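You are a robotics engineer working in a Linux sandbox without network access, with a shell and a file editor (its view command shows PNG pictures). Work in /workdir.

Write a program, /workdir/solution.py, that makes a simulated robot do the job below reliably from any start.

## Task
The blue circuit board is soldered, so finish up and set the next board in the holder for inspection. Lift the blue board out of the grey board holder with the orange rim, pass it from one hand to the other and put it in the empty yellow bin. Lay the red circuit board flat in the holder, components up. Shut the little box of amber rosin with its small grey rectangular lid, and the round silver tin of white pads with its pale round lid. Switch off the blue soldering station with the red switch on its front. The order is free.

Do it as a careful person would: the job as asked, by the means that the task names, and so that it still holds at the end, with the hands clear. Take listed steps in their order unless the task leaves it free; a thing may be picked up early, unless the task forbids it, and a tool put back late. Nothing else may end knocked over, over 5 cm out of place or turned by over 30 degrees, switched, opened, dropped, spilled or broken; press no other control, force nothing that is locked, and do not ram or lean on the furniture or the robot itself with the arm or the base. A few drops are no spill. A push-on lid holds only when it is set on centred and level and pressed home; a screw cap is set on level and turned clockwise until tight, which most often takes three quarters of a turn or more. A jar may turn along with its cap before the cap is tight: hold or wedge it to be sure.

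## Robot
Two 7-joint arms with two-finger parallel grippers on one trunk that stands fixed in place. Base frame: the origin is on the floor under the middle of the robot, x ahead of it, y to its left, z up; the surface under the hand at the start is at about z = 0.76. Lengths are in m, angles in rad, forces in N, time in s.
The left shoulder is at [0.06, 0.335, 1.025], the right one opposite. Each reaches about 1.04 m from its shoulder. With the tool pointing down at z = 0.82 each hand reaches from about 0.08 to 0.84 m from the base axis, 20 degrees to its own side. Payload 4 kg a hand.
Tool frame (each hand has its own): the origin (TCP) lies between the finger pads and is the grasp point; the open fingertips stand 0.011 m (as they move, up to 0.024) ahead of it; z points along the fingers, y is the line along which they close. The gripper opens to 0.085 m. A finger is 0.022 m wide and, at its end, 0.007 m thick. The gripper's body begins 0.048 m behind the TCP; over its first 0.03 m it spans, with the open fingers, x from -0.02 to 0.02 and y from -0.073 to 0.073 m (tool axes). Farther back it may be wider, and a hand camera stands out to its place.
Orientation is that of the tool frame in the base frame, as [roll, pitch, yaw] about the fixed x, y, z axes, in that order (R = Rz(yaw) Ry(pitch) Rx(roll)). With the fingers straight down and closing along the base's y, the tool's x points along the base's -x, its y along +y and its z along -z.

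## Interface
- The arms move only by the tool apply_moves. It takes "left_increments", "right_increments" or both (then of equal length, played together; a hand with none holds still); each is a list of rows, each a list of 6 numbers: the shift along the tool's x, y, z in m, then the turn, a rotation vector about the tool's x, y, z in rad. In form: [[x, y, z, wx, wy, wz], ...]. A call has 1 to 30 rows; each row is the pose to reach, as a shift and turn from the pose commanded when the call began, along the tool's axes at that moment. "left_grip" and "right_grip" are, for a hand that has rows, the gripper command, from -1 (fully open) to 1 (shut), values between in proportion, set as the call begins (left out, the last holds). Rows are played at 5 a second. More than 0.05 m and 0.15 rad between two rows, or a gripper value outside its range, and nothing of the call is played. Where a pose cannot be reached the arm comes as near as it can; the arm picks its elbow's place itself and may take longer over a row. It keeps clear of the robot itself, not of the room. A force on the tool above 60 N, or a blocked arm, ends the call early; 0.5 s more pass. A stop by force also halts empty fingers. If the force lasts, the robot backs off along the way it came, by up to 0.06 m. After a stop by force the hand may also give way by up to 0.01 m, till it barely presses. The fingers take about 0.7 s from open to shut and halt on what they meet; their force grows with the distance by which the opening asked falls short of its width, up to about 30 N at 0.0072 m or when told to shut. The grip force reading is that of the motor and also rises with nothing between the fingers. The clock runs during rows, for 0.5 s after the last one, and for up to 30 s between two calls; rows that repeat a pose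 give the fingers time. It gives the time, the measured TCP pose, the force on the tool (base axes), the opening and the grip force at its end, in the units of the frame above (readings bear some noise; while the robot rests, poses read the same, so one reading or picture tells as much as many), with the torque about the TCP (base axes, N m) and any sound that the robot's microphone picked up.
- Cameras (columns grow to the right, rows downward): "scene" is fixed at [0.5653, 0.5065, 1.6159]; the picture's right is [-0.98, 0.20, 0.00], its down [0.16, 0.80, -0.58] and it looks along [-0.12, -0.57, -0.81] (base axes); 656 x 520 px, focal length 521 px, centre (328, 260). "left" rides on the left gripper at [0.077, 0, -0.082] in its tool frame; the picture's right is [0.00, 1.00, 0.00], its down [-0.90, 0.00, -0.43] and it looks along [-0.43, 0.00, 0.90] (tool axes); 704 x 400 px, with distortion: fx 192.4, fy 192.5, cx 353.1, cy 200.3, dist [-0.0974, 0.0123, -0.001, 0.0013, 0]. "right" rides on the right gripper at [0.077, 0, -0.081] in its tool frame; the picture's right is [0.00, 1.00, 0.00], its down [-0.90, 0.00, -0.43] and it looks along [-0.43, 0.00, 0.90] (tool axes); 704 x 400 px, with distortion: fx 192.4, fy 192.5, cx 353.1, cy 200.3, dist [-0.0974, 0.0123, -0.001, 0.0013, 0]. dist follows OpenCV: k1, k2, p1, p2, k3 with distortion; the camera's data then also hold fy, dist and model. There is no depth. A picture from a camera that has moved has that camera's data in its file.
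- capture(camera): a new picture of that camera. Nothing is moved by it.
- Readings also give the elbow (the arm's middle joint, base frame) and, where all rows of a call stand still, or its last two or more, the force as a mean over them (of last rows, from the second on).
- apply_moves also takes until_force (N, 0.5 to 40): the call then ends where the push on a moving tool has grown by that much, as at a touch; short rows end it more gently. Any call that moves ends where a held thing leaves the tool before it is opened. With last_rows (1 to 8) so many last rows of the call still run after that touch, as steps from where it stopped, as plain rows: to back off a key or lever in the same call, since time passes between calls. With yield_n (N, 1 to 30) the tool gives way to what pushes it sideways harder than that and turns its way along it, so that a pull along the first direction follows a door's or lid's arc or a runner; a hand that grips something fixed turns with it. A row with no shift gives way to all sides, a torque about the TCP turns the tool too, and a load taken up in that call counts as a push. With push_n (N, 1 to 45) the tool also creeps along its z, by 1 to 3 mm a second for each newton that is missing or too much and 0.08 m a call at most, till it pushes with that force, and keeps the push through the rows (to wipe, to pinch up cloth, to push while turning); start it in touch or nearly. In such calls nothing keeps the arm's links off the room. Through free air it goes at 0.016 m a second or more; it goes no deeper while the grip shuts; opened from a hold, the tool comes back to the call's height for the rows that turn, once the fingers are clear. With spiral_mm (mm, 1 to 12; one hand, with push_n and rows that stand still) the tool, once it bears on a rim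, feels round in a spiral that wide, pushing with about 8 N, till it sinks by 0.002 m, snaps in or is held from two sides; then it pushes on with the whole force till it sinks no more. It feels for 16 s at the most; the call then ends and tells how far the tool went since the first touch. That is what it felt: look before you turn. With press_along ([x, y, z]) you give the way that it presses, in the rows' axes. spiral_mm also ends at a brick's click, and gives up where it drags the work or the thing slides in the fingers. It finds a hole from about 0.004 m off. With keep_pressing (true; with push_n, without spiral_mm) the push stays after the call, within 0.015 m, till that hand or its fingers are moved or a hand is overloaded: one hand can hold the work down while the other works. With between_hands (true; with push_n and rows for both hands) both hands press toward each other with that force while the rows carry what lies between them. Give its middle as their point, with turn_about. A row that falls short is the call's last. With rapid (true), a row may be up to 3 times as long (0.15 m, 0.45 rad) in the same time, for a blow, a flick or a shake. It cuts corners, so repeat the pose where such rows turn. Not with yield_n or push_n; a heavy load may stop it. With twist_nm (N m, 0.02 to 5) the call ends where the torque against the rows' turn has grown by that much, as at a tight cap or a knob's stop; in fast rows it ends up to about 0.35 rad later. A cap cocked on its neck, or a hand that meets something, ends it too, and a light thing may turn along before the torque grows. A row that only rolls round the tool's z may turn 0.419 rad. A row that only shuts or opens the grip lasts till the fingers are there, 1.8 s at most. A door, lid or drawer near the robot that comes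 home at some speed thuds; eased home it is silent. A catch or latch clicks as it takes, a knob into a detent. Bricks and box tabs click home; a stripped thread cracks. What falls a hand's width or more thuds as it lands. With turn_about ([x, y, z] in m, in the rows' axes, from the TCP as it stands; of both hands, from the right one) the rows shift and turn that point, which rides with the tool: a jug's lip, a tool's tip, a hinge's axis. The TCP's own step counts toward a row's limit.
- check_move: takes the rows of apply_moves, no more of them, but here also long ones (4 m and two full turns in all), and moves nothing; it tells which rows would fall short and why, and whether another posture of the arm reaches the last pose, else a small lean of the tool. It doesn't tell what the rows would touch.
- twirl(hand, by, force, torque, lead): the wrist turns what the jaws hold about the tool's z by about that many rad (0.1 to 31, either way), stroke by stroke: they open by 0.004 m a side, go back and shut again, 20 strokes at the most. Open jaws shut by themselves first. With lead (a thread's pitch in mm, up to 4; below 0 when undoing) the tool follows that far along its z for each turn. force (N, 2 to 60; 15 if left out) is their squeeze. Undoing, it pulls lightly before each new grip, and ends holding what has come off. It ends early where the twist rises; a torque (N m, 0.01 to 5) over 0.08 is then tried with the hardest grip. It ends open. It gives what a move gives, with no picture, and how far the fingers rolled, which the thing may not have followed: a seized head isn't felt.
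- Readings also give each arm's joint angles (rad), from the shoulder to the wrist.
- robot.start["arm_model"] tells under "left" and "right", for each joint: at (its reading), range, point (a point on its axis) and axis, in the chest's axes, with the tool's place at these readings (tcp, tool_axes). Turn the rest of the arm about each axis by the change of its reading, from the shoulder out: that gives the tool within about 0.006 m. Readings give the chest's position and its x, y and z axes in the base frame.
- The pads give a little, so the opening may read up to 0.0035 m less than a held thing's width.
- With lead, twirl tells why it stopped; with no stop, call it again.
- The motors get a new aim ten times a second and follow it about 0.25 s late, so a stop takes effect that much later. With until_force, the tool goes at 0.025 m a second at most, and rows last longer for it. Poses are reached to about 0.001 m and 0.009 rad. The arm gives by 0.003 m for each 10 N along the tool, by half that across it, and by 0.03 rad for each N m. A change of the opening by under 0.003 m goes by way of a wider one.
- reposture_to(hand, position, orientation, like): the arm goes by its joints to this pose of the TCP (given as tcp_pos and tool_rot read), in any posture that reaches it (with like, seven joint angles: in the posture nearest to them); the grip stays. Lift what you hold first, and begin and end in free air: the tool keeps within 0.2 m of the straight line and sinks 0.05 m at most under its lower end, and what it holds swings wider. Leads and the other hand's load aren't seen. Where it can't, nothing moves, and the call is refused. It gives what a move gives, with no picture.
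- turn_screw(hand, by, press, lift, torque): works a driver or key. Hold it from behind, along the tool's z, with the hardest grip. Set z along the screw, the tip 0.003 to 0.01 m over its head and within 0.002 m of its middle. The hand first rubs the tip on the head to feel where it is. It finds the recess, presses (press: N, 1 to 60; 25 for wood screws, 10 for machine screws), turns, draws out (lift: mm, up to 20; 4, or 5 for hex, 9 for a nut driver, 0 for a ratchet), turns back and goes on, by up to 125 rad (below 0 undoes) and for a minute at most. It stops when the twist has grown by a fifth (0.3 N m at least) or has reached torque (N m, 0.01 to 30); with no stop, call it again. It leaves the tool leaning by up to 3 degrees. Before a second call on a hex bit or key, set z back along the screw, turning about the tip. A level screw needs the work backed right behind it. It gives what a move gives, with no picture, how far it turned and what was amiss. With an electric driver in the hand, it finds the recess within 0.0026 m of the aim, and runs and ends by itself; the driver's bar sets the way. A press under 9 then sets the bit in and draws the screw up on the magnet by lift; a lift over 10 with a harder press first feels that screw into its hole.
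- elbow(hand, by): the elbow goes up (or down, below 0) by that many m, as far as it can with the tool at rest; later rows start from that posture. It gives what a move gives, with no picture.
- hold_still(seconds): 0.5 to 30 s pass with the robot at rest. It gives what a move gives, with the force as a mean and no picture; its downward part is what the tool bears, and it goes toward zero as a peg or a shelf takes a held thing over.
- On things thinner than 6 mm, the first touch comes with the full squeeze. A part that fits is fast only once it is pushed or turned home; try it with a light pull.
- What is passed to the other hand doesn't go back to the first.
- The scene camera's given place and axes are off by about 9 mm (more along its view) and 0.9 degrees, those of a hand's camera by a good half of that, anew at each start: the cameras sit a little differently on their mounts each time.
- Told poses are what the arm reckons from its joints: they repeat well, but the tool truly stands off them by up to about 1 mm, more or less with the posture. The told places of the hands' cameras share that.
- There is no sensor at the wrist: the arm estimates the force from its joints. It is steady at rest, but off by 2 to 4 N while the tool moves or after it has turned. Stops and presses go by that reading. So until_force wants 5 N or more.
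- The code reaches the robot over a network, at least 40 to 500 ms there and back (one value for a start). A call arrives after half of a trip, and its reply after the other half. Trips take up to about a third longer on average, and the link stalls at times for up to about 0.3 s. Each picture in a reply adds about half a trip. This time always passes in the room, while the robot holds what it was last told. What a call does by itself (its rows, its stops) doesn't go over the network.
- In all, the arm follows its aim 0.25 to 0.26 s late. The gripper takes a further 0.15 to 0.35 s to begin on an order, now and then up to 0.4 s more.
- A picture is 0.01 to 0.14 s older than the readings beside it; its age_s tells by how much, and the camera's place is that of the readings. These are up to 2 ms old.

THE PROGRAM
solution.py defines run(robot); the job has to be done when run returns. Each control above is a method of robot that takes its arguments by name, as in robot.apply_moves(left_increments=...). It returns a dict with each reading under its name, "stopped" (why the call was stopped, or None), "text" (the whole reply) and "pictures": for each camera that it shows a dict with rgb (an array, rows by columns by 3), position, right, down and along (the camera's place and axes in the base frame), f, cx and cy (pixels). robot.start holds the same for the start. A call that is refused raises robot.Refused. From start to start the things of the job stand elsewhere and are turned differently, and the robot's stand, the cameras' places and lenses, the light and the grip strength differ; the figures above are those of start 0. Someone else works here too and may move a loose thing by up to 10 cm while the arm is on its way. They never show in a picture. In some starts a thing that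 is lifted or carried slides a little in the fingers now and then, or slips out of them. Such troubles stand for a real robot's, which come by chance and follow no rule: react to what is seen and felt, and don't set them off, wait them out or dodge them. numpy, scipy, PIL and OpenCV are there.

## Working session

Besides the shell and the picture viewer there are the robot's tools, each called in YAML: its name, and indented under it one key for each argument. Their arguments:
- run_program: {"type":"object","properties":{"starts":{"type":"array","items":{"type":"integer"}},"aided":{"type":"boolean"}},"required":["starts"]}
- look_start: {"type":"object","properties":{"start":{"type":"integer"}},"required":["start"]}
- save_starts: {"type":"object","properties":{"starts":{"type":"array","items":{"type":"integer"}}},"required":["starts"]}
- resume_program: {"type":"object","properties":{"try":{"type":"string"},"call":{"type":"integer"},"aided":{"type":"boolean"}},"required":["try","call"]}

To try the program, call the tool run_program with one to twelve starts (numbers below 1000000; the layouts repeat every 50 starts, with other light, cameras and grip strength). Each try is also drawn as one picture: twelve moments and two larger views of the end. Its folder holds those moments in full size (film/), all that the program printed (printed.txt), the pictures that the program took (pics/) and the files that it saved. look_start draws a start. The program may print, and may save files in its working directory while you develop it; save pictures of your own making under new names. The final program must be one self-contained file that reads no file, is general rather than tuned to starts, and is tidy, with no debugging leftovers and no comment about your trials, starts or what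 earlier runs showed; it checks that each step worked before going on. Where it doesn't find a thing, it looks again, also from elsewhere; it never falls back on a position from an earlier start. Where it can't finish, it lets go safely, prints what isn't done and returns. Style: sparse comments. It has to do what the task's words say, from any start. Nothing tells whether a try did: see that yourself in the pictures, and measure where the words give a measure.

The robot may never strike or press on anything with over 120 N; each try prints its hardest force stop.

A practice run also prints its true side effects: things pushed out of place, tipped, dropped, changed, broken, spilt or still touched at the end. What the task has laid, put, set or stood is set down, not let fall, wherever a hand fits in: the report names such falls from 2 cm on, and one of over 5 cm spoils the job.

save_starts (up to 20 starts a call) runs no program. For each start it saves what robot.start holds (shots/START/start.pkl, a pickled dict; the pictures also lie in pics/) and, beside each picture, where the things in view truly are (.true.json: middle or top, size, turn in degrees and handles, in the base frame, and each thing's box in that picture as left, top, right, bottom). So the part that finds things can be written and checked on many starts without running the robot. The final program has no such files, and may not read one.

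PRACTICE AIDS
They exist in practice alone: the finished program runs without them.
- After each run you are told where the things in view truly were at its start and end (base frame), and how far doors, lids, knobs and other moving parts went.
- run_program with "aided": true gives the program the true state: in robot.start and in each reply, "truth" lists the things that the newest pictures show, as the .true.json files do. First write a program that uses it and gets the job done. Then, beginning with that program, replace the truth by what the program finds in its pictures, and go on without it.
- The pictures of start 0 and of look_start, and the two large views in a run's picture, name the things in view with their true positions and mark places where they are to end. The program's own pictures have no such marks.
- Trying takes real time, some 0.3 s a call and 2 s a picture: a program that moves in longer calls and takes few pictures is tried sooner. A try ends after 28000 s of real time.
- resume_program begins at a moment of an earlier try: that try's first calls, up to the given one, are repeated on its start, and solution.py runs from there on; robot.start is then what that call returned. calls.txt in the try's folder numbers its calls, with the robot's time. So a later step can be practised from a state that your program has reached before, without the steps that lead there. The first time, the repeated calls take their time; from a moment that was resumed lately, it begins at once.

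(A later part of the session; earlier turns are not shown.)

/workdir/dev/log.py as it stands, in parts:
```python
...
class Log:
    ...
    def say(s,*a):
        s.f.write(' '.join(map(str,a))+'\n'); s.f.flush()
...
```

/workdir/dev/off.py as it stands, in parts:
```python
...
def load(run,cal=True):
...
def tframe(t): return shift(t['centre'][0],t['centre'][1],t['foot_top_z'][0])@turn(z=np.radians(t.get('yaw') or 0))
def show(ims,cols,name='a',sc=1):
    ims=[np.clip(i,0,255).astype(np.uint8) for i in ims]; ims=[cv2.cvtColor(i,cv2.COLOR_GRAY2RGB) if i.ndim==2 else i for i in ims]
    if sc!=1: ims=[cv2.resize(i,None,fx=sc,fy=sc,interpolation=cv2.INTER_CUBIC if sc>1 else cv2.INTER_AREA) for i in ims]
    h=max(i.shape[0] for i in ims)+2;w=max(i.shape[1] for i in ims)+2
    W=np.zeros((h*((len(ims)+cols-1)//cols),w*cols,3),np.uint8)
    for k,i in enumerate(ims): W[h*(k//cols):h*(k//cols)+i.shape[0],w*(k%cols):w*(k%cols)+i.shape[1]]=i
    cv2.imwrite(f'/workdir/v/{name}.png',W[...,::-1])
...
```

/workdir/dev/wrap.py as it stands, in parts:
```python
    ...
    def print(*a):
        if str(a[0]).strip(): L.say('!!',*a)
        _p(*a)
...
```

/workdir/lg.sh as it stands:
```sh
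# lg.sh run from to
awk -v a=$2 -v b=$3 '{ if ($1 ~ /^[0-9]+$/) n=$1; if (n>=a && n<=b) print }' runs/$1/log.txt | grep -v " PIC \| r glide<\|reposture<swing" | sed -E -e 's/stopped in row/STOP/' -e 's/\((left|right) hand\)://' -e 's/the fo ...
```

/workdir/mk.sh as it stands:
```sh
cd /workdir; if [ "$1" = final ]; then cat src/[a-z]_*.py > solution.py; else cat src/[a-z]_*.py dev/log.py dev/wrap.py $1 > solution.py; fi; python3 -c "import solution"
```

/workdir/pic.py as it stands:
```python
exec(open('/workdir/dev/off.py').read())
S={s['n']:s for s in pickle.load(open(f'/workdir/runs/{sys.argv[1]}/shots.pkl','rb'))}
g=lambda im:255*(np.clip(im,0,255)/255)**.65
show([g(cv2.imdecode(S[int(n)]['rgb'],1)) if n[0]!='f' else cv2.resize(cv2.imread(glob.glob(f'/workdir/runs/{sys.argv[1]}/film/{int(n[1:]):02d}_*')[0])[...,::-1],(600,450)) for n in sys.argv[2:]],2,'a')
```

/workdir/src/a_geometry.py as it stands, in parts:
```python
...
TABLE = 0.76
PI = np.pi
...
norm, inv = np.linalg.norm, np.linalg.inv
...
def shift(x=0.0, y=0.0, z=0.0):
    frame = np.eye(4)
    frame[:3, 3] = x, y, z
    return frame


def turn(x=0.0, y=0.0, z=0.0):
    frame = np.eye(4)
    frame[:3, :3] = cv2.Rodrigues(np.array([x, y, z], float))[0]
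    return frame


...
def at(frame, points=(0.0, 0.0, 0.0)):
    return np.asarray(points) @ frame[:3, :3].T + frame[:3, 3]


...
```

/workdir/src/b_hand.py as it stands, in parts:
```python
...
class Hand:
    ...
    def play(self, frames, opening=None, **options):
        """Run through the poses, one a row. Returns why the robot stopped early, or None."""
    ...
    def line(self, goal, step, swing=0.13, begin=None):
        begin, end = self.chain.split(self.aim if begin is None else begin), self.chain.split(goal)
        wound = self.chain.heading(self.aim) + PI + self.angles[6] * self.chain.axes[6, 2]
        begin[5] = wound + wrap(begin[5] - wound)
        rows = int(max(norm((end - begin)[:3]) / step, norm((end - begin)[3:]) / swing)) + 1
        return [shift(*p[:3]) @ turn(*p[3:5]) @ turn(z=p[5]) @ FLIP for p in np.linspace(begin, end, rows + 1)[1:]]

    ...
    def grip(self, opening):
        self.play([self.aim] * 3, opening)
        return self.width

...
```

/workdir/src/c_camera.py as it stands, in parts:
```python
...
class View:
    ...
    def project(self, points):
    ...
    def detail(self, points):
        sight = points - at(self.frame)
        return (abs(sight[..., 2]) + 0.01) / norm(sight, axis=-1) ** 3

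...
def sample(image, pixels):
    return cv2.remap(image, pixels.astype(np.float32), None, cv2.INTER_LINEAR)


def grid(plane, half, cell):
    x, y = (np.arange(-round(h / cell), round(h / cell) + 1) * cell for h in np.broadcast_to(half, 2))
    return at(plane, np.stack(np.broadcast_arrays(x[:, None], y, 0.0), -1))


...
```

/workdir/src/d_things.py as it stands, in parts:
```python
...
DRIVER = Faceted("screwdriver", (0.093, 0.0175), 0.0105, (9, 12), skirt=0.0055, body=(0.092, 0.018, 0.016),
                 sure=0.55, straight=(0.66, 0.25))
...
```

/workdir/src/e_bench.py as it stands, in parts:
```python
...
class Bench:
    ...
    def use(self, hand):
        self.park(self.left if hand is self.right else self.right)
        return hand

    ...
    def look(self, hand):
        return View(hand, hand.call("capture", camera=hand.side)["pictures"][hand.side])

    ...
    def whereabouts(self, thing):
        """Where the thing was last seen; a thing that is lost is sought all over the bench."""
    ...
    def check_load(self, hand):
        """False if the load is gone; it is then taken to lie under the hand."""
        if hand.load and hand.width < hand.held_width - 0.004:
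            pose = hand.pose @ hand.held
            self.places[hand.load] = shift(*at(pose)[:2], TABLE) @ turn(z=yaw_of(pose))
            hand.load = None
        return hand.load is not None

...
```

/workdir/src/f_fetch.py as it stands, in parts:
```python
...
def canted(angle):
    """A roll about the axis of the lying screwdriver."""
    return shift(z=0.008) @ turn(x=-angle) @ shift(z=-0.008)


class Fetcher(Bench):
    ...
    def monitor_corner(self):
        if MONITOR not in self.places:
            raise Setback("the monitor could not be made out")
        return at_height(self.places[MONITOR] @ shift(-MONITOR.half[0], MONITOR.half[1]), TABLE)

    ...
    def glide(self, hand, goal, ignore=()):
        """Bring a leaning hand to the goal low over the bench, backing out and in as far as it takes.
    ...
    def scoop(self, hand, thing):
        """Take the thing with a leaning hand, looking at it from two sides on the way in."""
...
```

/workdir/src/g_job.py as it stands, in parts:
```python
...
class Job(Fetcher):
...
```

```bash
cd /workdir && python3 - <<'E'
import pickle
S=pickle.load(open('/workdir/runs/036_start131/shots.pkl','rb'))
T=S[-1]['truth']
for n,t in T.items():
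    s=t.get('size')
    if s and t.get('yaw') is not None and max(s[:2])>0.075 and min(s[:2])<0.075: print(n,t['centre'],s,t['yaw'])
E
sh lg.sh 036_start121 452 461 150; sh lg.sh 036_start109 545 564 150
```

```text
blue power board [0.347, 0.198, 0.769] [0.076, 0.046, 0.011] 91.0
452 847s r move<glide<look_from 620.5 -63.1 809.2 | -1.15 -0.09 F 1.1 1.1 -2.3 w 15.7 q 0.3 1.2 -0.7 2.0 -0.8 -1.6 0.6
  ## rec rosin box 789.2 -146.5 760.1 yaw 126.1 tilt 0.0 ERR 3.2 0.5 0.6 yaw 0.1 tt 0 shares [1.0, 0.4]
455 855s r move<glide<rake 705.7 -23.8 804.5 | -1.12 -0.94 F 0.8 1.0 -0.4 w 15.7 q 0.7 1.6 -0.8 0.4 -1.3 -1.8 1.2
456 858s r move<rake<fetch_rosin 718.3 -41.2 804.4 | -1.13 -0.94 F 0.0 1.0 0.3 w 15.7 q 0.7 1.6 -0.8 0.4 -1.3 -1.7 1.1
457 859s r move<rake<fetch_rosin 724.6 -36.9 805.0 | -1.13 -0.94 F 1.0 1.9 -0.9 w 15.7 q 0.7 1.6 -0.8 0.3 -1.3 -1.7 1.2
458 861s r move<rake<fetch_rosin 730.9 -44.5 808.3 | -0.93 -0.94 F 1.1 1.2 -0.9 w 15.7 q 0.6 1.5 -0.9 0.5 -1.4 -1.7 1.2
459 863s r move<rake<fetch_rosin 713.6 -57.7 807.8 | -3.13 -0.92 -0.94 F 2.7 1.5 -0.5 w 0.0 q 0.5 1.4 -0.9 0.7 -1.4 -1.7 1.1 STOP 7  the held thing le
!! shut the rosin box: the right hand did not arrive (STOP 7  the held thing left the tool; the commanded pose is now the measured one)
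461 868s r move<glide<scoop 638.6 -40.6 813.8 | -3.13 -0.85 -0.94 F 1.3 2.3 -0.8 w 0.0 q 0.5 1.3 -0.9 1.0 -1.5 -1.8 0.9
545 1114s r move<pick<shut 538.5 -231.4 794.9 | -0.01 -0.00 F -0.1 -1.2 -2.9 w 34.0 q 0.2 0.7 0.0 1.7 0.0 0.7 -0.2
546 1115s r move<carry<shut 539.6 -231.4 823.4 | -0.01 -0.00 F 0.6 -0.4 -1.4 w 34.0 q 0.2 0.7 0.0 1.7 0.0 0.8 -0.2
551 1125s r move<carry<shut 655.1 -184.0 823.3 | -0.01 -1.57 F 1.3 1.2 -2.1 w 34.0 q 0.3 0.9 0.0 1.1 -0.0 1.1 -1.8
  ## slid [-0. -0. -0.] [0.2 0.7 0. ]
  ## held rosin lid 654.2 -183.8 800.3 yaw 0.2 tilt 0.2 ERR -1.8 0.2 0.3 yaw 0.2 tt 1 shares []
  ## fit:confirm rosin box 655.0 -208.5 760.0 yaw -179.1 tilt 0.0 ERR -7.0 -1.5 0.5 yaw -0.1 tt 0 shares [0.47]
  ## rec rosin box 660.8 -208.4 759.9 yaw 0.9 tilt 0.0 ERR -1.2 -1.4 0.4 yaw -0.1 tt 0 shares [1.0]
!! shut the rosin box: the rosin box is no longer where it was
553 1127s r move<carry<shut 654.5 -183.7 902.8 | -0.01 -1.57 F 1.2 0.8 -1.8 w 34.0 q 0.3 0.8 0.0 1.0 -0.0 1.3 -1.8
562 1146s r move<carry<shut 660.0 -233.4 822.3 | -0.01 1.58 F 1.4 1.6 -1.5 w 34.0 q 0.1 0.9 -0.0 1.2 0.0 1.1 1.4
  ## slid [-0. -0. -0.] [-0.8 -1.5  0. ]
  ## held rosin lid 659.4 -234.3 799.2 yaw -179.2 tilt 0.1 ERR -1.6 -1.3 -0.8 yaw 0.8 tt 1 shares []
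  ## fit:confirm rosin box 660.7 -208.9 759.9 yaw 0.5 tilt 0.0 ERR -1.3 -1.9 0.4 yaw -0.5 tt 0 shares [1.0]
564 1148s r move<carry<shut 659.9 -233.3 822.5 | -0.01 1.58 F 1.0 1.4 -1.0 w 34.0 q 0.1 0.9 -0.0 1.2 0.0 1.1 1.4Traceback (most recent call last):
  File "<stdin>", line 6, in <module>
KeyError: 'centre'
```

```bash
cd /workdir && python3 - <<'E'
import pickle
S=pickle.load(open('/workdir/runs/036_start131/shots.pkl','rb'))
T=S[-1]['truth']
for n,t in T.items():
    s=t.get('size')
    if s and 'centre' in t and t.get('yaw') is not None and max(s[:2])>0.07 and min(s[:2])<0.075: print(n,t['centre'],s,t['yaw'])
E
grep -l "held thing left" runs/0[12][0-9]_*/log.txt runs/03*/log.txt | while read f; do grep "held thing left" $f | grep -v '^!!' | awk -v f=$f '{print f,$1,$2,$4}' | sed 's/runs.//; s/.log.txt//' ; done | cut -c1-80 | tail -50; ls -d runs/0[23]* | wc -l
```

```text
blue power board [0.347, 0.198, 0.769] [0.076, 0.046, 0.011] 91.0
drive caddy [0.466, -0.294, 0.785] [0.123, 0.071, 0.011] -96.0
dust brush [0.524, 0.008, 0.765] [0.137, 0.022, 0.01] 90.0
computer mouse [0.549, -0.528, 0.774] [0.095, 0.058, 0.028] -102.0
solder reel [0.45, 0.463, 0.793] [0.078, 0.051, 0.066] -90.0
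cross screwdriver [0.683, 0.06, 0.768] [0.144, 0.018, 0.016] 82.0
cup ashtray [0.72, -0.361, 0.805] [0.075, 0.073, 0.07] -102.0
solid state drive [0.785, -0.088, 0.763] [0.1, 0.07, 0.007] -6.0
paste spreader [0.66, 0.13, 0.764] [0.1, 0.018, 0.008] -82.0
hard drive [0.568, 0.396, 0.764] [0.1, 0.07, 0.009] -11.0
soldering iron [0.706, 0.24, 0.803] [0.015, 0.178, 0.015] -90.0
iron stand [0.7, 0.24, 0.786] [0.064, 0.15, 0.052] -90.0
stubby nut driver [0.95, -0.172, 0.769] [0.073, 0.018, 0.018] -90.0
011_start0 95 145s move<carry<pass_blue_board<bin_blue_board
012_start19 92 151s move<carry<pass_blue_board<bin_blue_board
012_start19 111 176s move<carry<pass_blue_board<bin_blue_board
012_start4 98 155s move<carry<pass_blue_board<bin_blue_board
014_start19 238 403s move<carry<lean_red_board<seat_red_board
018_start12 115 283s glide<rake<fetch_rosin<shut_rosin
019_start12 118 279s move<scoop<borrow_driver<fetch_rosin
019_start12 135 315s grip<scoop<borrow_driver<return_driver
019_start12 151 354s glide<lay_down<return_driver<free_hands
019_start12 164 387s grip<scoop<borrow_driver<return_driver
019_start12 183 427s grip<scoop<borrow_driver<return_driver
025_start9 186 405s glide<peer<rake<fetch_rosin
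026_start9 270 585s move<rake<fetch_rosin<shut_rosin
027_start16 118 256s reposture<swing<carry<shut<shut_tin
027_start17 157 288s reposture<swing<carry<pass_blue_board<bin_blue_board
027_start17 250 441s reposture<swing<carry<lean_red_board<seat_red_board
027_start7 224 377s reposture<swing<carry<lean_red_board<seat_red_board
028_start28 227 359s move<carry<lean_red_board<seat_red_board
028_start28 244 378s reposture<swing<carry<lean_red_board<seat_red_board
028_start36 119 222s reposture<swing<carry<shut<shut_tin
029_start12 346 771s glide<lay_down<return_driver<fetch_rosin
029_start34 115 200s reposture<swing<carry<shut<shut_tin
029_start34 142 232s reposture<swing<carry<shut<shut_tin
029_start39 329 618s reposture<swing<carry<lean_red_board<seat_red_board
030_start59 162 282s move<settle<shut<shut_tin
030_start59 163 283s rise<travel<inspect<locate
030_start62 119 214s take_posture<reposture<swing<carry<shut
030_start62 147 256s grip<pick<shut<shut_tin
030_start62 294 507s take_posture<reposture<swing<carry<shut
030_start71 225 377s take_posture<reposture<swing<carry<lean_red_board
030_start74 178 287s take_posture<reposture<swing<carry<pass_blue_board
030_start74 265 418s move<carry<lean_red_board<seat_red_board
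030_start76 163 264s take_posture<reposture<swing<carry<pass_blue_board
030_start86 225 407s take_posture<reposture<swing<carry<lean_red_board
035_start59 161 324s feel<grip_flats<scoop<borrow_driver
035_start59 167 335s glide<scoop<borrow_driver<return_driver
035_start62 141 285s move<rake<fetch_rosin<shut_rosin
036_start121 459 863s move<rake<fetch_rosin<shut_rosin
036_start126 119 210s take_posture<reposture<swing<carry<shut
036_start80 164 274s move<carry<pass_blue_board<bin_blue_board
036_start80 528 942s glide<lay_down<fetch_rosin<shut_rosin
79
```

```bash
cd /workdir && cat > dev/t28.py <<'E'
exec(open('/workdir/dev/off.py').read())
ims=[]
for r in sys.argv[1:]:
    V=load('runs/'+r); T=V[-1].s['truth']; t=T['dust brush']; P=tframe(t)
    vs=sorted([v for v in V if 'survey' in v.who][:16],key=lambda v:-v.detail(at(P))*sample(v.open,v.project(at(P))[None,None])[0,0])[:3]
    for v in vs:
        ims.append(255*(sample(v.rgb,v.project(grid(P@shift(z=.008)@turn(z=PI/2),(.035,.1),.0005)))/255)**.6)
print(t)
show(ims,3)
E
python3 dev/t28.py 036_start131 036_start80 036_start121 036_start109 036_start55 036_start167
```

```text
{'name': 'dust brush', 'centre': [0.524, 0.058, 0.765], 'size': [0.137, 0.022, 0.01], 'yaw': 90.0, 'tilt': 0, 'foot_top_z': [0.76, 0.77]}
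```

View /workdir/v/a.png

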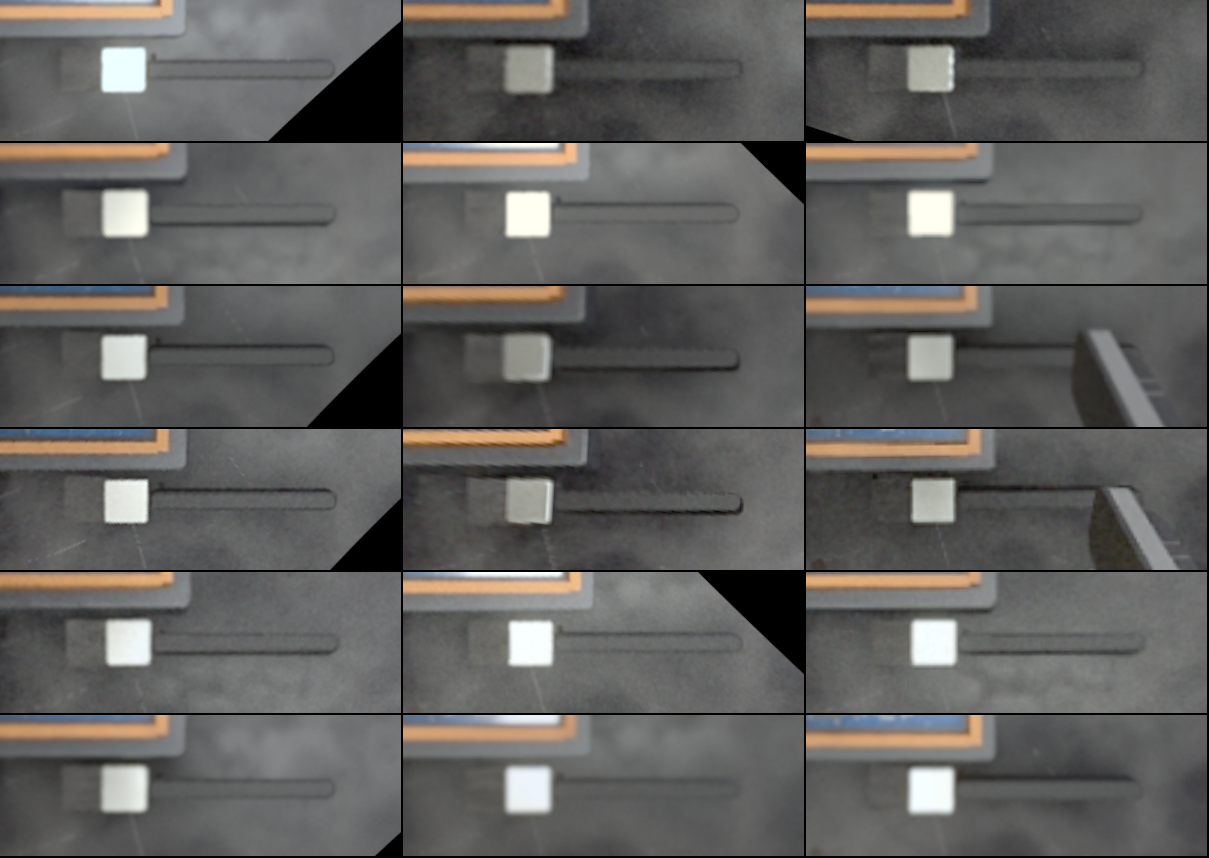

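```bash
cd /workdir && python3 - <<'E'
import pickle
for r in ('036_start80','036_start121','035_start62'):
  S=pickle.load(open(f'/workdir/runs/{r}/shots.pkl','rb')); k=0
  for s in S:
    if 'rake' in s['who']:
        k+=1
        if k%4==1: t=s['truth']['cross screwdriver']; print(r,s['n'],t['centre'],t['tilt'],t['foot_top_z'],s['state']['right_tcp_pos'],s['state']['right_width'], s['truth']['small screw carton']['foot_top_z'],s['truth']['screw carton lid'].get('now'))
E
sh lg.sh 036_start80 384 398 130; python3 pic.py 036_start80 430 433
```

```text
036_start80 408 [0.777, -0.16, 0.79] 30 [0.775, 0.806] [0.6978, -0.1522, 0.809] 0.0156 [0.76, 0.776] None
036_start80 430 [0.78, -0.16, 0.791] 30 [0.774, 0.808] [0.701, -0.152, 0.8089] 0.0156 [0.76, 0.776] None
036_start80 454 [0.78, -0.159, 0.794] 31 [0.774, 0.815] [0.7011, -0.1511, 0.8082] 0.0156 [0.76, 0.776] None
036_start80 476 [0.78, -0.16, 0.793] 31 [0.773, 0.814] [0.701, -0.1518, 0.8081] 0.0156 [0.76, 0.776] None
036_start121 357 [0.68, -0.159, 0.796] 30 [0.784, 0.808] [0.6018, -0.1522, 0.8087] 0.0157 [0.76, 0.776] None
036_start121 382 [0.682, -0.16, 0.796] 30 [0.785, 0.808] [0.603, -0.1535, 0.8089] 0.0157 [0.76, 0.776] None
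036_start121 405 [0.681, -0.16, 0.797] 30 [0.785, 0.809] [0.6027, -0.1522, 0.8085] 0.0157 [0.76, 0.776] None
036_start121 427 [0.681, -0.16, 0.795] 30 [0.783, 0.808] [0.6027, -0.153, 0.8088] 0.0157 [0.76, 0.776] None
036_start121 450 [0.682, -0.16, 0.796] 30 [0.784, 0.808] [0.6029, -0.1521, 0.8085] 0.0157 [0.76, 0.776] None
035_start62 217 [0.665, -0.16, 0.794] 89 [0.78, 0.808] [0.5998, -0.154, 0.81] 0.0156 [0.76, 0.776] None
384 624s r feel<grip_flats<scoop 710.9 39.9 790.3 | 2.48 -0.79 1.94 F 0.0 -0.1 -1.8 w 28.3 q -0.2 1.4 -1.0 1.4 0.2 0.1 1.6
385 626s r grip<grip_flats<scoop 711.4 39.7 790.8 | 2.48 -0.78 1.94 F 1.2 -0.2 -1.9 w 20.3 q -0.2 1.3 -0.9 1.4 0.2 0.1 1.6
386 627s r feel<grip_flats<scoop 711.7 39.6 789.7 | 2.48 -0.78 1.94 F -0.6 0.2 0.4 w 20.3 q -0.2 1.3 -0.9 1.4 0.2 0.1 1.6
387 628s r grip<grip_flats<scoop 712.3 39.5 789.3 | 2.48 -0.78 1.94 F -0.3 0.0 -0.1 w 15.6 q -0.2 1.3 -0.9 1.4 0.2 0.1 1.6
388 629s r move<grip_flats<scoop 712.2 39.5 793.7 | 2.48 -0.78 1.94 F -0.2 -0.4 -0.8 w 15.6 q -0.2 1.3 -0.9 1.4 0.2 0.1 1.6
389 632s r move<grip_flats<scoop 722.4 38.9 797.6 | -0.90 1.44 F -1.7 1.3 0.7 w 15.6 q -0.1 1.4 -0.9 1.0 0.0 0.7 1.4
390 634s r feel<grip_flats<scoop 722.5 33.7 789.6 | -1.16 1.44 F 2.7 2.1 6.3 w 15.6 q -0.3 1.6 -1.2 1.0 -0.0 0.6 1.6
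391 635s r feel<grip_flats<scoop 722.5 33.0 788.7 | 3.13 -1.17 1.44 F -0.2 2.4 15.9 w 15.6 q -0.3 1.6 -1.2 1.0 -0.0 0.6 1.7
392 638s r feel<grip_flats<scoop 722.8 32.1 782.2 | -1.15 1.44 F -0.4 0.4 20.2 w 15.6 q -0.3 1.6 -1.1 1.0 0.0 0.7 1.7
393 639s r grip<scoop<borrow_driver 722.7 31.8 782.3 | 3.13 -1.15 1.44 F 0.3 1.7 19.8 w 15.6 q -0.3 1.6 -1.1 1.0 0.0 0.7 1.6
394 641s r move<scoop<borrow_driver 719.1 20.9 782.5 | -1.15 1.43 F 0.9 4.0 8.8 w 15.6 q -0.3 1.6 -1.1 1.0 0.0 0.7 1.6
395 642s r move<scoop<borrow_driver 720.5 18.4 782.9 | -3.13 -1.14 1.43 F -0.8 1.6 1.3 w 15.6 q -0.3 1.6 -1.1 1.0 0.0 0.7 1.6
396 643s r move<scoop<borrow_driver 720.8 20.0 788.9 | 3.13 -1.14 1.44 F -0.4 -0.6 -2.6 w 15.6 q -0.3 1.6 -1.1 1.0 0.0 0.7 1.6
```

View /workdir/v/a.png

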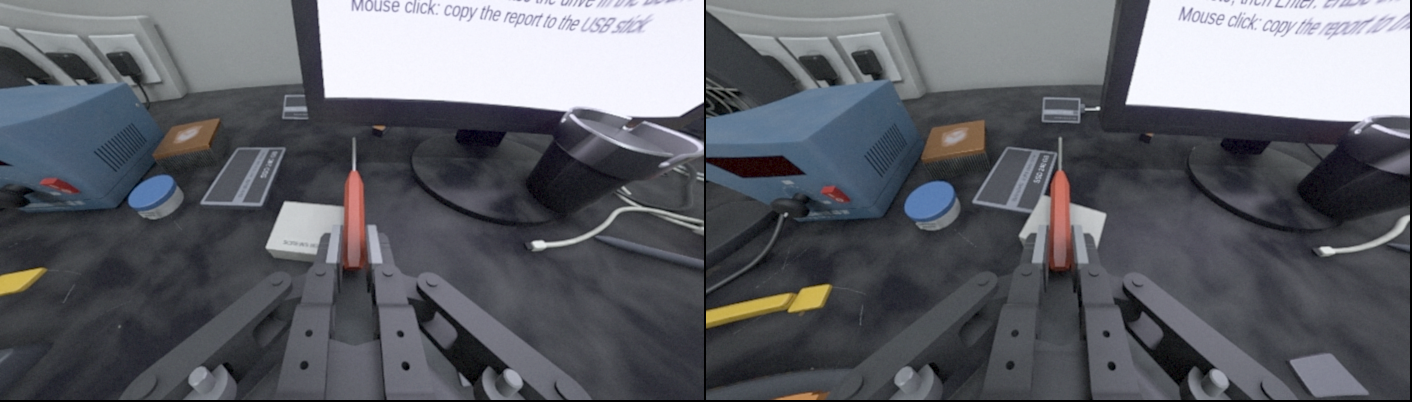

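```bash
cd /workdir && cat > dev/t29.py <<'E'
exec(open('/workdir/dev/off.py').read())
ims=[]
for r in sys.argv[1:]:
    V=load('runs/'+r); seen={}
    for v in V:
        t=v.s['truth'].get('cross screwdriver')
        if not t or t['centre'][2]>.77: continue
        P=shift(*t['centre'])@turn(z=np.radians(t['yaw']))
        for nm,x in(('tip',.064),('butt',-.066)):
            p=at(P,(x,0,0)); d=norm(p-at(v.frame)); px=v.project(p)
            if sample(v.open,px[None,None])[0,0]>.5 and d<seen.get((nm,t['tilt']),(9,))[0]: seen[nm,t['tilt']]=(d,v,px)
    for k in sorted(seen):
        if k[1] in (0,60):
            d,v,px=seen[k]; print(r,k,round(d,3),v.n); ims.append(255*(cv2.getRectSubPix(v.rgb,(50,50),tuple(px))/255)**.7)
show(ims,4,sc=6)
E
python3 dev/t29.py 036_start121 035_start62
```

```text
036_start121 ('butt', 0) 0.146 229
036_start121 ('butt', 60) 0.174 509
036_start121 ('tip', 0) 0.205 229
036_start121 ('tip', 60) 0.267 509
035_start62 ('butt', 0) 0.166 117
035_start62 ('butt', 60) 0.152 149
035_start62 ('tip', 0) 0.223 63
035_start62 ('tip', 60) 0.221 149
```

View /workdir/v/a.png

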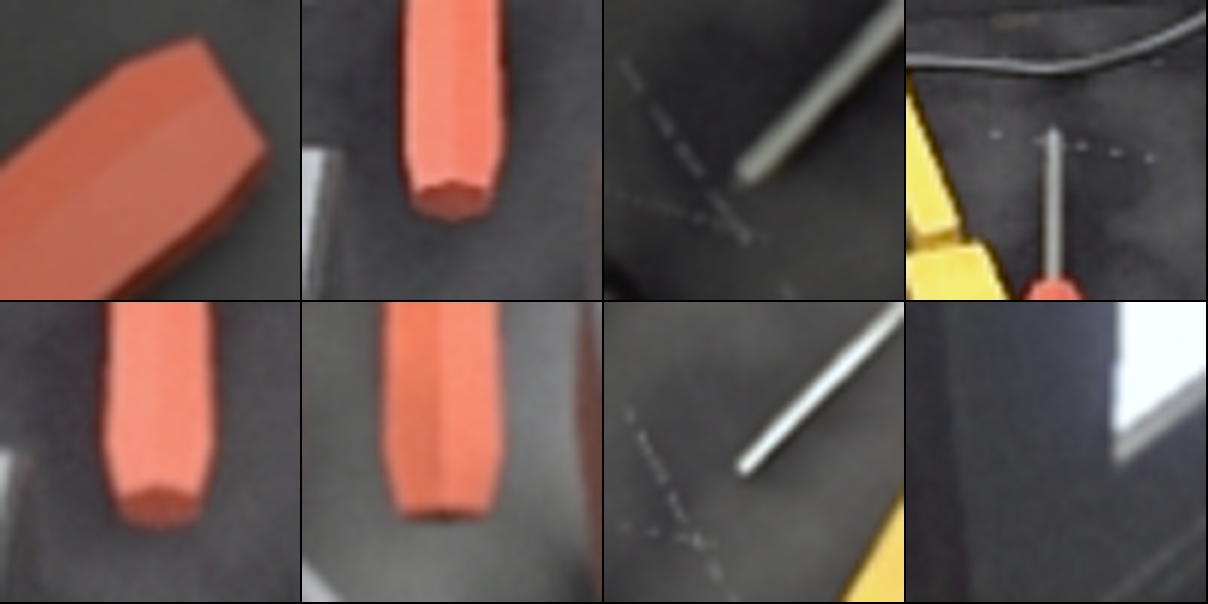

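```bash
cd /workdir && cat dev/e25.py; cat > dev/e26.py <<'E'

def _exp(s):
    hand=s.use(s.right); L=hand.robot
    s.whereabouts(DRIVER); home=None
    for cant,h,slant in CASES:
        try:
            s.driver_home=None; s.scoop(hand,DRIVER)
            if home is None: home=s.driver_home
            s.look(hand); before=L.T['cross screwdriver']['tilt']
            spot=s.monitor_corner()@shift(-.16,.09,h)@turn(y=slant)
            s.glide(hand,shift(y=.02)@spot@canted(cant)@inv(hand.held))
            hand.play(hand.line(spot@canted(cant)@inv(hand.held),.004),0.022); hand.load=None
            hand.grip(.03); s.look(hand); t=L.T['cross screwdriver']
            L.say('EXP',cant,h,slant,'held',before,'->',t['tilt'],t['centre'],t['yaw'])
            s.places[DRIVER]=shift(*t['centre'][:2],TABLE)@turn(z=np.radians(t['yaw']))@shift(-.03)
        except Setback as e: L.say('EXP fail',e); s.check_load(hand)
Job.switch_off=Job.shut_tin=Job.bin_blue_board=Job.seat_red_board=Job.tidy_up=lambda s:None
Job.shut_rosin=_exp
CASES=[(c,h,sl) for h,sl in((.03,0),(.045,0),(.02,.15),(.028,.22),(.036,.03)) for c in(.1,.18,.28)]
E
sh mk.sh dev/e26.py
```

```text
def _run(L):
    J=Job(L); h=J.right; J.park(J.left); J.survey(h); J.recognise(h.survey,DRIVER,*WHOLE_BENCH); J.note_monitor(h.survey)
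    J.places[ROSIN]=shift(1.0,-.25,TABLE)
    def snap():
        h.call('capture',camera='right'); L.true('cross screwdriver')
    J.borrow_driver(h); snap()
    E=shift(.749,-.12,TABLE+.018)@turn(z=np.radians(-8))@shift(-.024)
    P=lambda x,z:E@shift(-x,0,z-.008)@inv(h.held)
    J.glide(h,P(.07,.02)); snap()
    for x in (.065,.056,.052,.049,.046,.043,.04,.036,.03):
        h.move(P(x,.012)); h.move(P(x,0),.003); L.say('x',x); snap(); h.move(P(x,.012))
    L.true('screw carton lid')
    J.return_driver(); snap()
```

run_program:
  starts: [5,131]
  aided: true

```text
start 5: the program ran to its end; ended at 166 s after 82 calls; force stops 0; side effects: none; picture: runs/037_start5/film.png
truly, at the start (base frame, m): blue power board middle [0.63, 0.12, 0.779], turned -90.0 degrees; yellow parts bin middle [0.37, 0.344, 0.79], turned 12.0 degrees; salvaged circuit board middle [0.487, 0.023, 0.765], turned 166.0 degrees; board holder bed top [0.63, 0.12, 0.774], turned -90.0 degrees; rosin box middle [0.922, -0.188, 0.766], turned -145.0 degrees; alcohol pad tin middle [0.477, 0.15, 0.771], turned 56.0 degrees; soldering station switch middle [0.793, 0.134, 0.803], turned to 12.0 degrees (shut -12.0, open 12.0); rechargeable cell middle [0.628, 0.331, 0.767], turned -113.0 degrees; rechargeable cell middle [0.616, 0.364, 0.767], turned -82.0 degrees; alcohol tin lid middle [0.37, 0.12, 0.761], turned -90.0 degrees; iron cord middle [0.67, 0.245, 0.771]; battery lock slider middle [0.359, -0.181, 0.791], slid to 0.0 (shut 0.0, open 0.003); board holder middle [0.63, 0.12, 0.77], turned -90.0 degrees; soldering iron middle [0.756, 0.29, 0.803], turned -90.0 degrees; laptop fan wheel middle [0.399, -0.204, 0.785], turned to 0.0 degrees (shut 0.0,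 open 360.0); dust brush middle [0.574, 0.058, 0.765], turned 90.0 degrees
truly, at the end (base frame, m): blue power board middle [0.63, 0.12, 0.779], turned -90.0 degrees; yellow parts bin middle [0.37, 0.344, 0.79], turned 12.0 degrees; salvaged circuit board middle [0.487, 0.023, 0.765], turned 166.0 degrees; board holder bed top [0.63, 0.12, 0.774], turned -90.0 degrees; rosin box middle [0.922, -0.188, 0.766], turned -145.0 degrees; alcohol pad tin middle [0.477, 0.15, 0.771], turned 56.0 degrees; soldering station switch middle [0.793, 0.134, 0.803], turned to 12.0 degrees (shut -12.0, open 12.0); memory module middle [0.404, -0.341, 0.786], turned -96.0 degrees; memory module middle [0.394, -0.34, 0.782], turned -96.0 degrees; laptop middle [0.433, -0.334, 0.78], turned -96.0 degrees; solder reel middle [0.5, 0.513, 0.793], turned -90.0 degrees; pad enter key middle [0.382, 0.6, 0.777], slid to -0.0 (shut 0.0, open 0.003); pad plus key middle [0.42, 0.6, 0.778], slid to -0.0 (shut 0.0, open 0.003); laptop lid middle [0.434, -0.334, 0.764], turned to -0.0 degrees (shut 0.0, open 130.0); pad full stop key middle [0.373, 0.619, 0.776], slid to -0.0 (shut 0.0, open 0.003); pad three key middle [0.392, 0.619, 0.777], slid to -0.0 (shut 0.0, open 0.003)
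truly, parts that move: soldering station switch turns from -12 (shut) to 12 (open) degrees: 12 at the start, 12 to 12 on the way, 12 at the end; battery lock slider slides from 0 (shut) to 3 (open) mm: 0 at the start, 0 to 0 on the way, 0 at the end; laptop fan wheel turns from 0 (shut) to 360 (open) degrees: 0 at the start, 0 to 0 on the way, 0 at the end; laptop lid turns from 0 (shut) to 130 (open) degrees: -0 at the start, -0 to -0 on the way, -0 at the end; mouse main button slides from 0 (shut) to 1 (open) mm: -0 at the start, -0 to -0 on the way, -0 at the end; mouse menu button slides from 0 (shut) to 1 (open) mm: -0 at the start, -0 to -0 on the way, -0 at the end; pad enter key slides from 0 (shut) to 3 (open) mm: -0 at the start, -0 to -0 on the way, -0 at the end; pad plus key slides from 0 (shut) to 3 (open) mm: -0 at the start, -0 to -0 on the way, -0 at the end

start 131: the program ran to its end; ended at 733 s after 415 calls; force stops 0; side effects: screwdriver was pushed out of place; picture: runs/037_start131/film.png
truly, at the start (base frame, m): blue power board middle [0.58, 0.07, 0.779], turned -90.0 degrees; yellow parts bin middle [0.347, 0.196, 0.79], turned 90.0 degrees; salvaged circuit board middle [0.324, -0.042, 0.765], turned 176.0 degrees; board holder bed top [0.58, 0.07, 0.774], turned -90.0 degrees; rosin box middle [0.777, -0.205, 0.766], turned 55.0 degrees; alcohol pad tin middle [0.454, 0.064, 0.771], turned 114.0 degrees; soldering station switch middle [0.743, 0.084, 0.803], turned to 12.0 degrees (shut -12.0, open 12.0); drive caddy middle [0.466, -0.294, 0.785], turned -96.0 degrees; card reader middle [0.526, -0.19, 0.764], turned 77.0 degrees; laptop fan wheel middle [0.349, -0.254, 0.785], turned to 0.0 degrees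 (shut 0.0, open 360.0); rosin box lid middle [0.59, -0.28, 0.762], turned -90.0 degrees; battery lock slider middle [0.309, -0.231, 0.791], slid to 0.0 (shut 0.0, open 0.003); ashtray collar middle [0.72, -0.361, 0.847], turned -102.0 degrees; memory module middle [0.354, -0.391, 0.786], turned -96.0 degrees; laptop middle [0.383, -0.384, 0.78], turned -96.0 degrees; laptop lid middle [0.384, -0.384, 0.764], turned to -0.0 degrees (shut 0.0, open 130.0)
truly, at the end (base frame, m): blue power board middle [0.58, 0.07, 0.779], turned -90.0 degrees; yellow parts bin middle [0.347, 0.196, 0.79], turned 90.0 degrees; salvaged circuit board middle [0.324, -0.042, 0.765], turned 176.0 degrees; board holder bed top [0.58, 0.07, 0.774], turned -90.0 degrees; rosin box middle [0.777, -0.205, 0.766], turned 55.0 degrees; alcohol pad tin middle [0.454, 0.064, 0.771], turned 114.0 degrees; soldering station switch middle [0.743, 0.084, 0.803], turned to 12.0 degrees (shut -12.0, open 12.0); cross screwdriver middle [0.685, -0.029, 0.768], turned -10.0 degrees; dust brush middle [0.525, 0.008, 0.765], turned 91.0 degrees; screw carton lid middle [0.699, -0.17, 0.777], turned -98.0 degrees; small screw carton middle [0.699, -0.17, 0.768], turned -98.0 degrees; board holder middle [0.58, 0.07, 0.77], turned -90.0 degrees; paste pot lid middle [0.75, 0.005, 0.78], turned -90.0 degrees; thermal paste pot middle [0.75, 0.005, 0.769], turned -90.0 degrees; solid state drive middle [0.785, -0.088, 0.763], turned -6.0 degrees; paste spreader middle [0.66, 0.13, 0.764], turned -82.0 degrees
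truly, parts that move: soldering station switch turns from -12 (shut) to 12 (open) degrees: 12 at the start, 12 to 12 on the way, 12 at the end; laptop fan wheel turns from 0 (shut) to 360 (open) degrees: 0 at the start, 0 to 0 on the way, 0 at the end; battery lock slider slides from 0 (shut) to 3 (open) mm: 0 at the start, 0 to 0 on the way, 0 at the end; laptop lid turns from 0 (shut) to 130 (open) degrees: -0 at the start, -0 to -0 on the way, -0 at the end; mouse main button slides from 0 (shut) to 1 (open) mm: -0 at the start, -0 to -0 on the way, -0 at the end; mouse menu button slides from 0 (shut) to 1 (open) mm: -0 at the start, -0 to -0 on the way, -0 at the end; pad plus key slides from 0 (shut) to 3 (open) mm: -0 at the start, -0 to -0 on the way, -0 at the end; pad minus key slides from 0 (shut) to 3 (open) mm: -0 at the start, -0 to -0 on the way, -0 at the end
```

```bash
cd /workdir && grep -h EXP runs/037*/log.txt | cut -c1-120
```

```text
EXP 0.1 0.03 0 held 30 -> 0 [0.685, -0.05, 0.768] -7.0
EXP 0.18 0.03 0 held 30 -> 0 [0.681, -0.05, 0.768] -5.0
EXP 0.28 0.03 0 held 30 -> 60 [0.68, -0.049, 0.768] -6.0
EXP 0.1 0.045 0 held 30 -> 60 [0.681, -0.054, 0.768] -6.0
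EXP 0.18 0.045 0 held 30 -> 120 [0.684, -0.044, 0.768] -7.0
EXP 0.28 0.045 0 held 90 -> 180 [0.684, -0.052, 0.768] -8.0
EXP 0.1 0.02 0.15 held 150 -> 120 [0.68, -0.052, 0.768] -2.0
EXP 0.18 0.02 0.15 held 90 -> 120 [0.681, -0.053, 0.768] -4.0
EXP 0.28 0.02 0.15 held 90 -> 60 [0.682, -0.058, 0.768] 3.0
EXP 0.1 0.028 0.22 held 30 -> 0 [0.68, -0.055, 0.768] -4.0
EXP 0.18 0.028 0.22 held 30 -> 120 [0.685, -0.029, 0.768] -10.0
EXP fail there is no room to take the screwdriver
```

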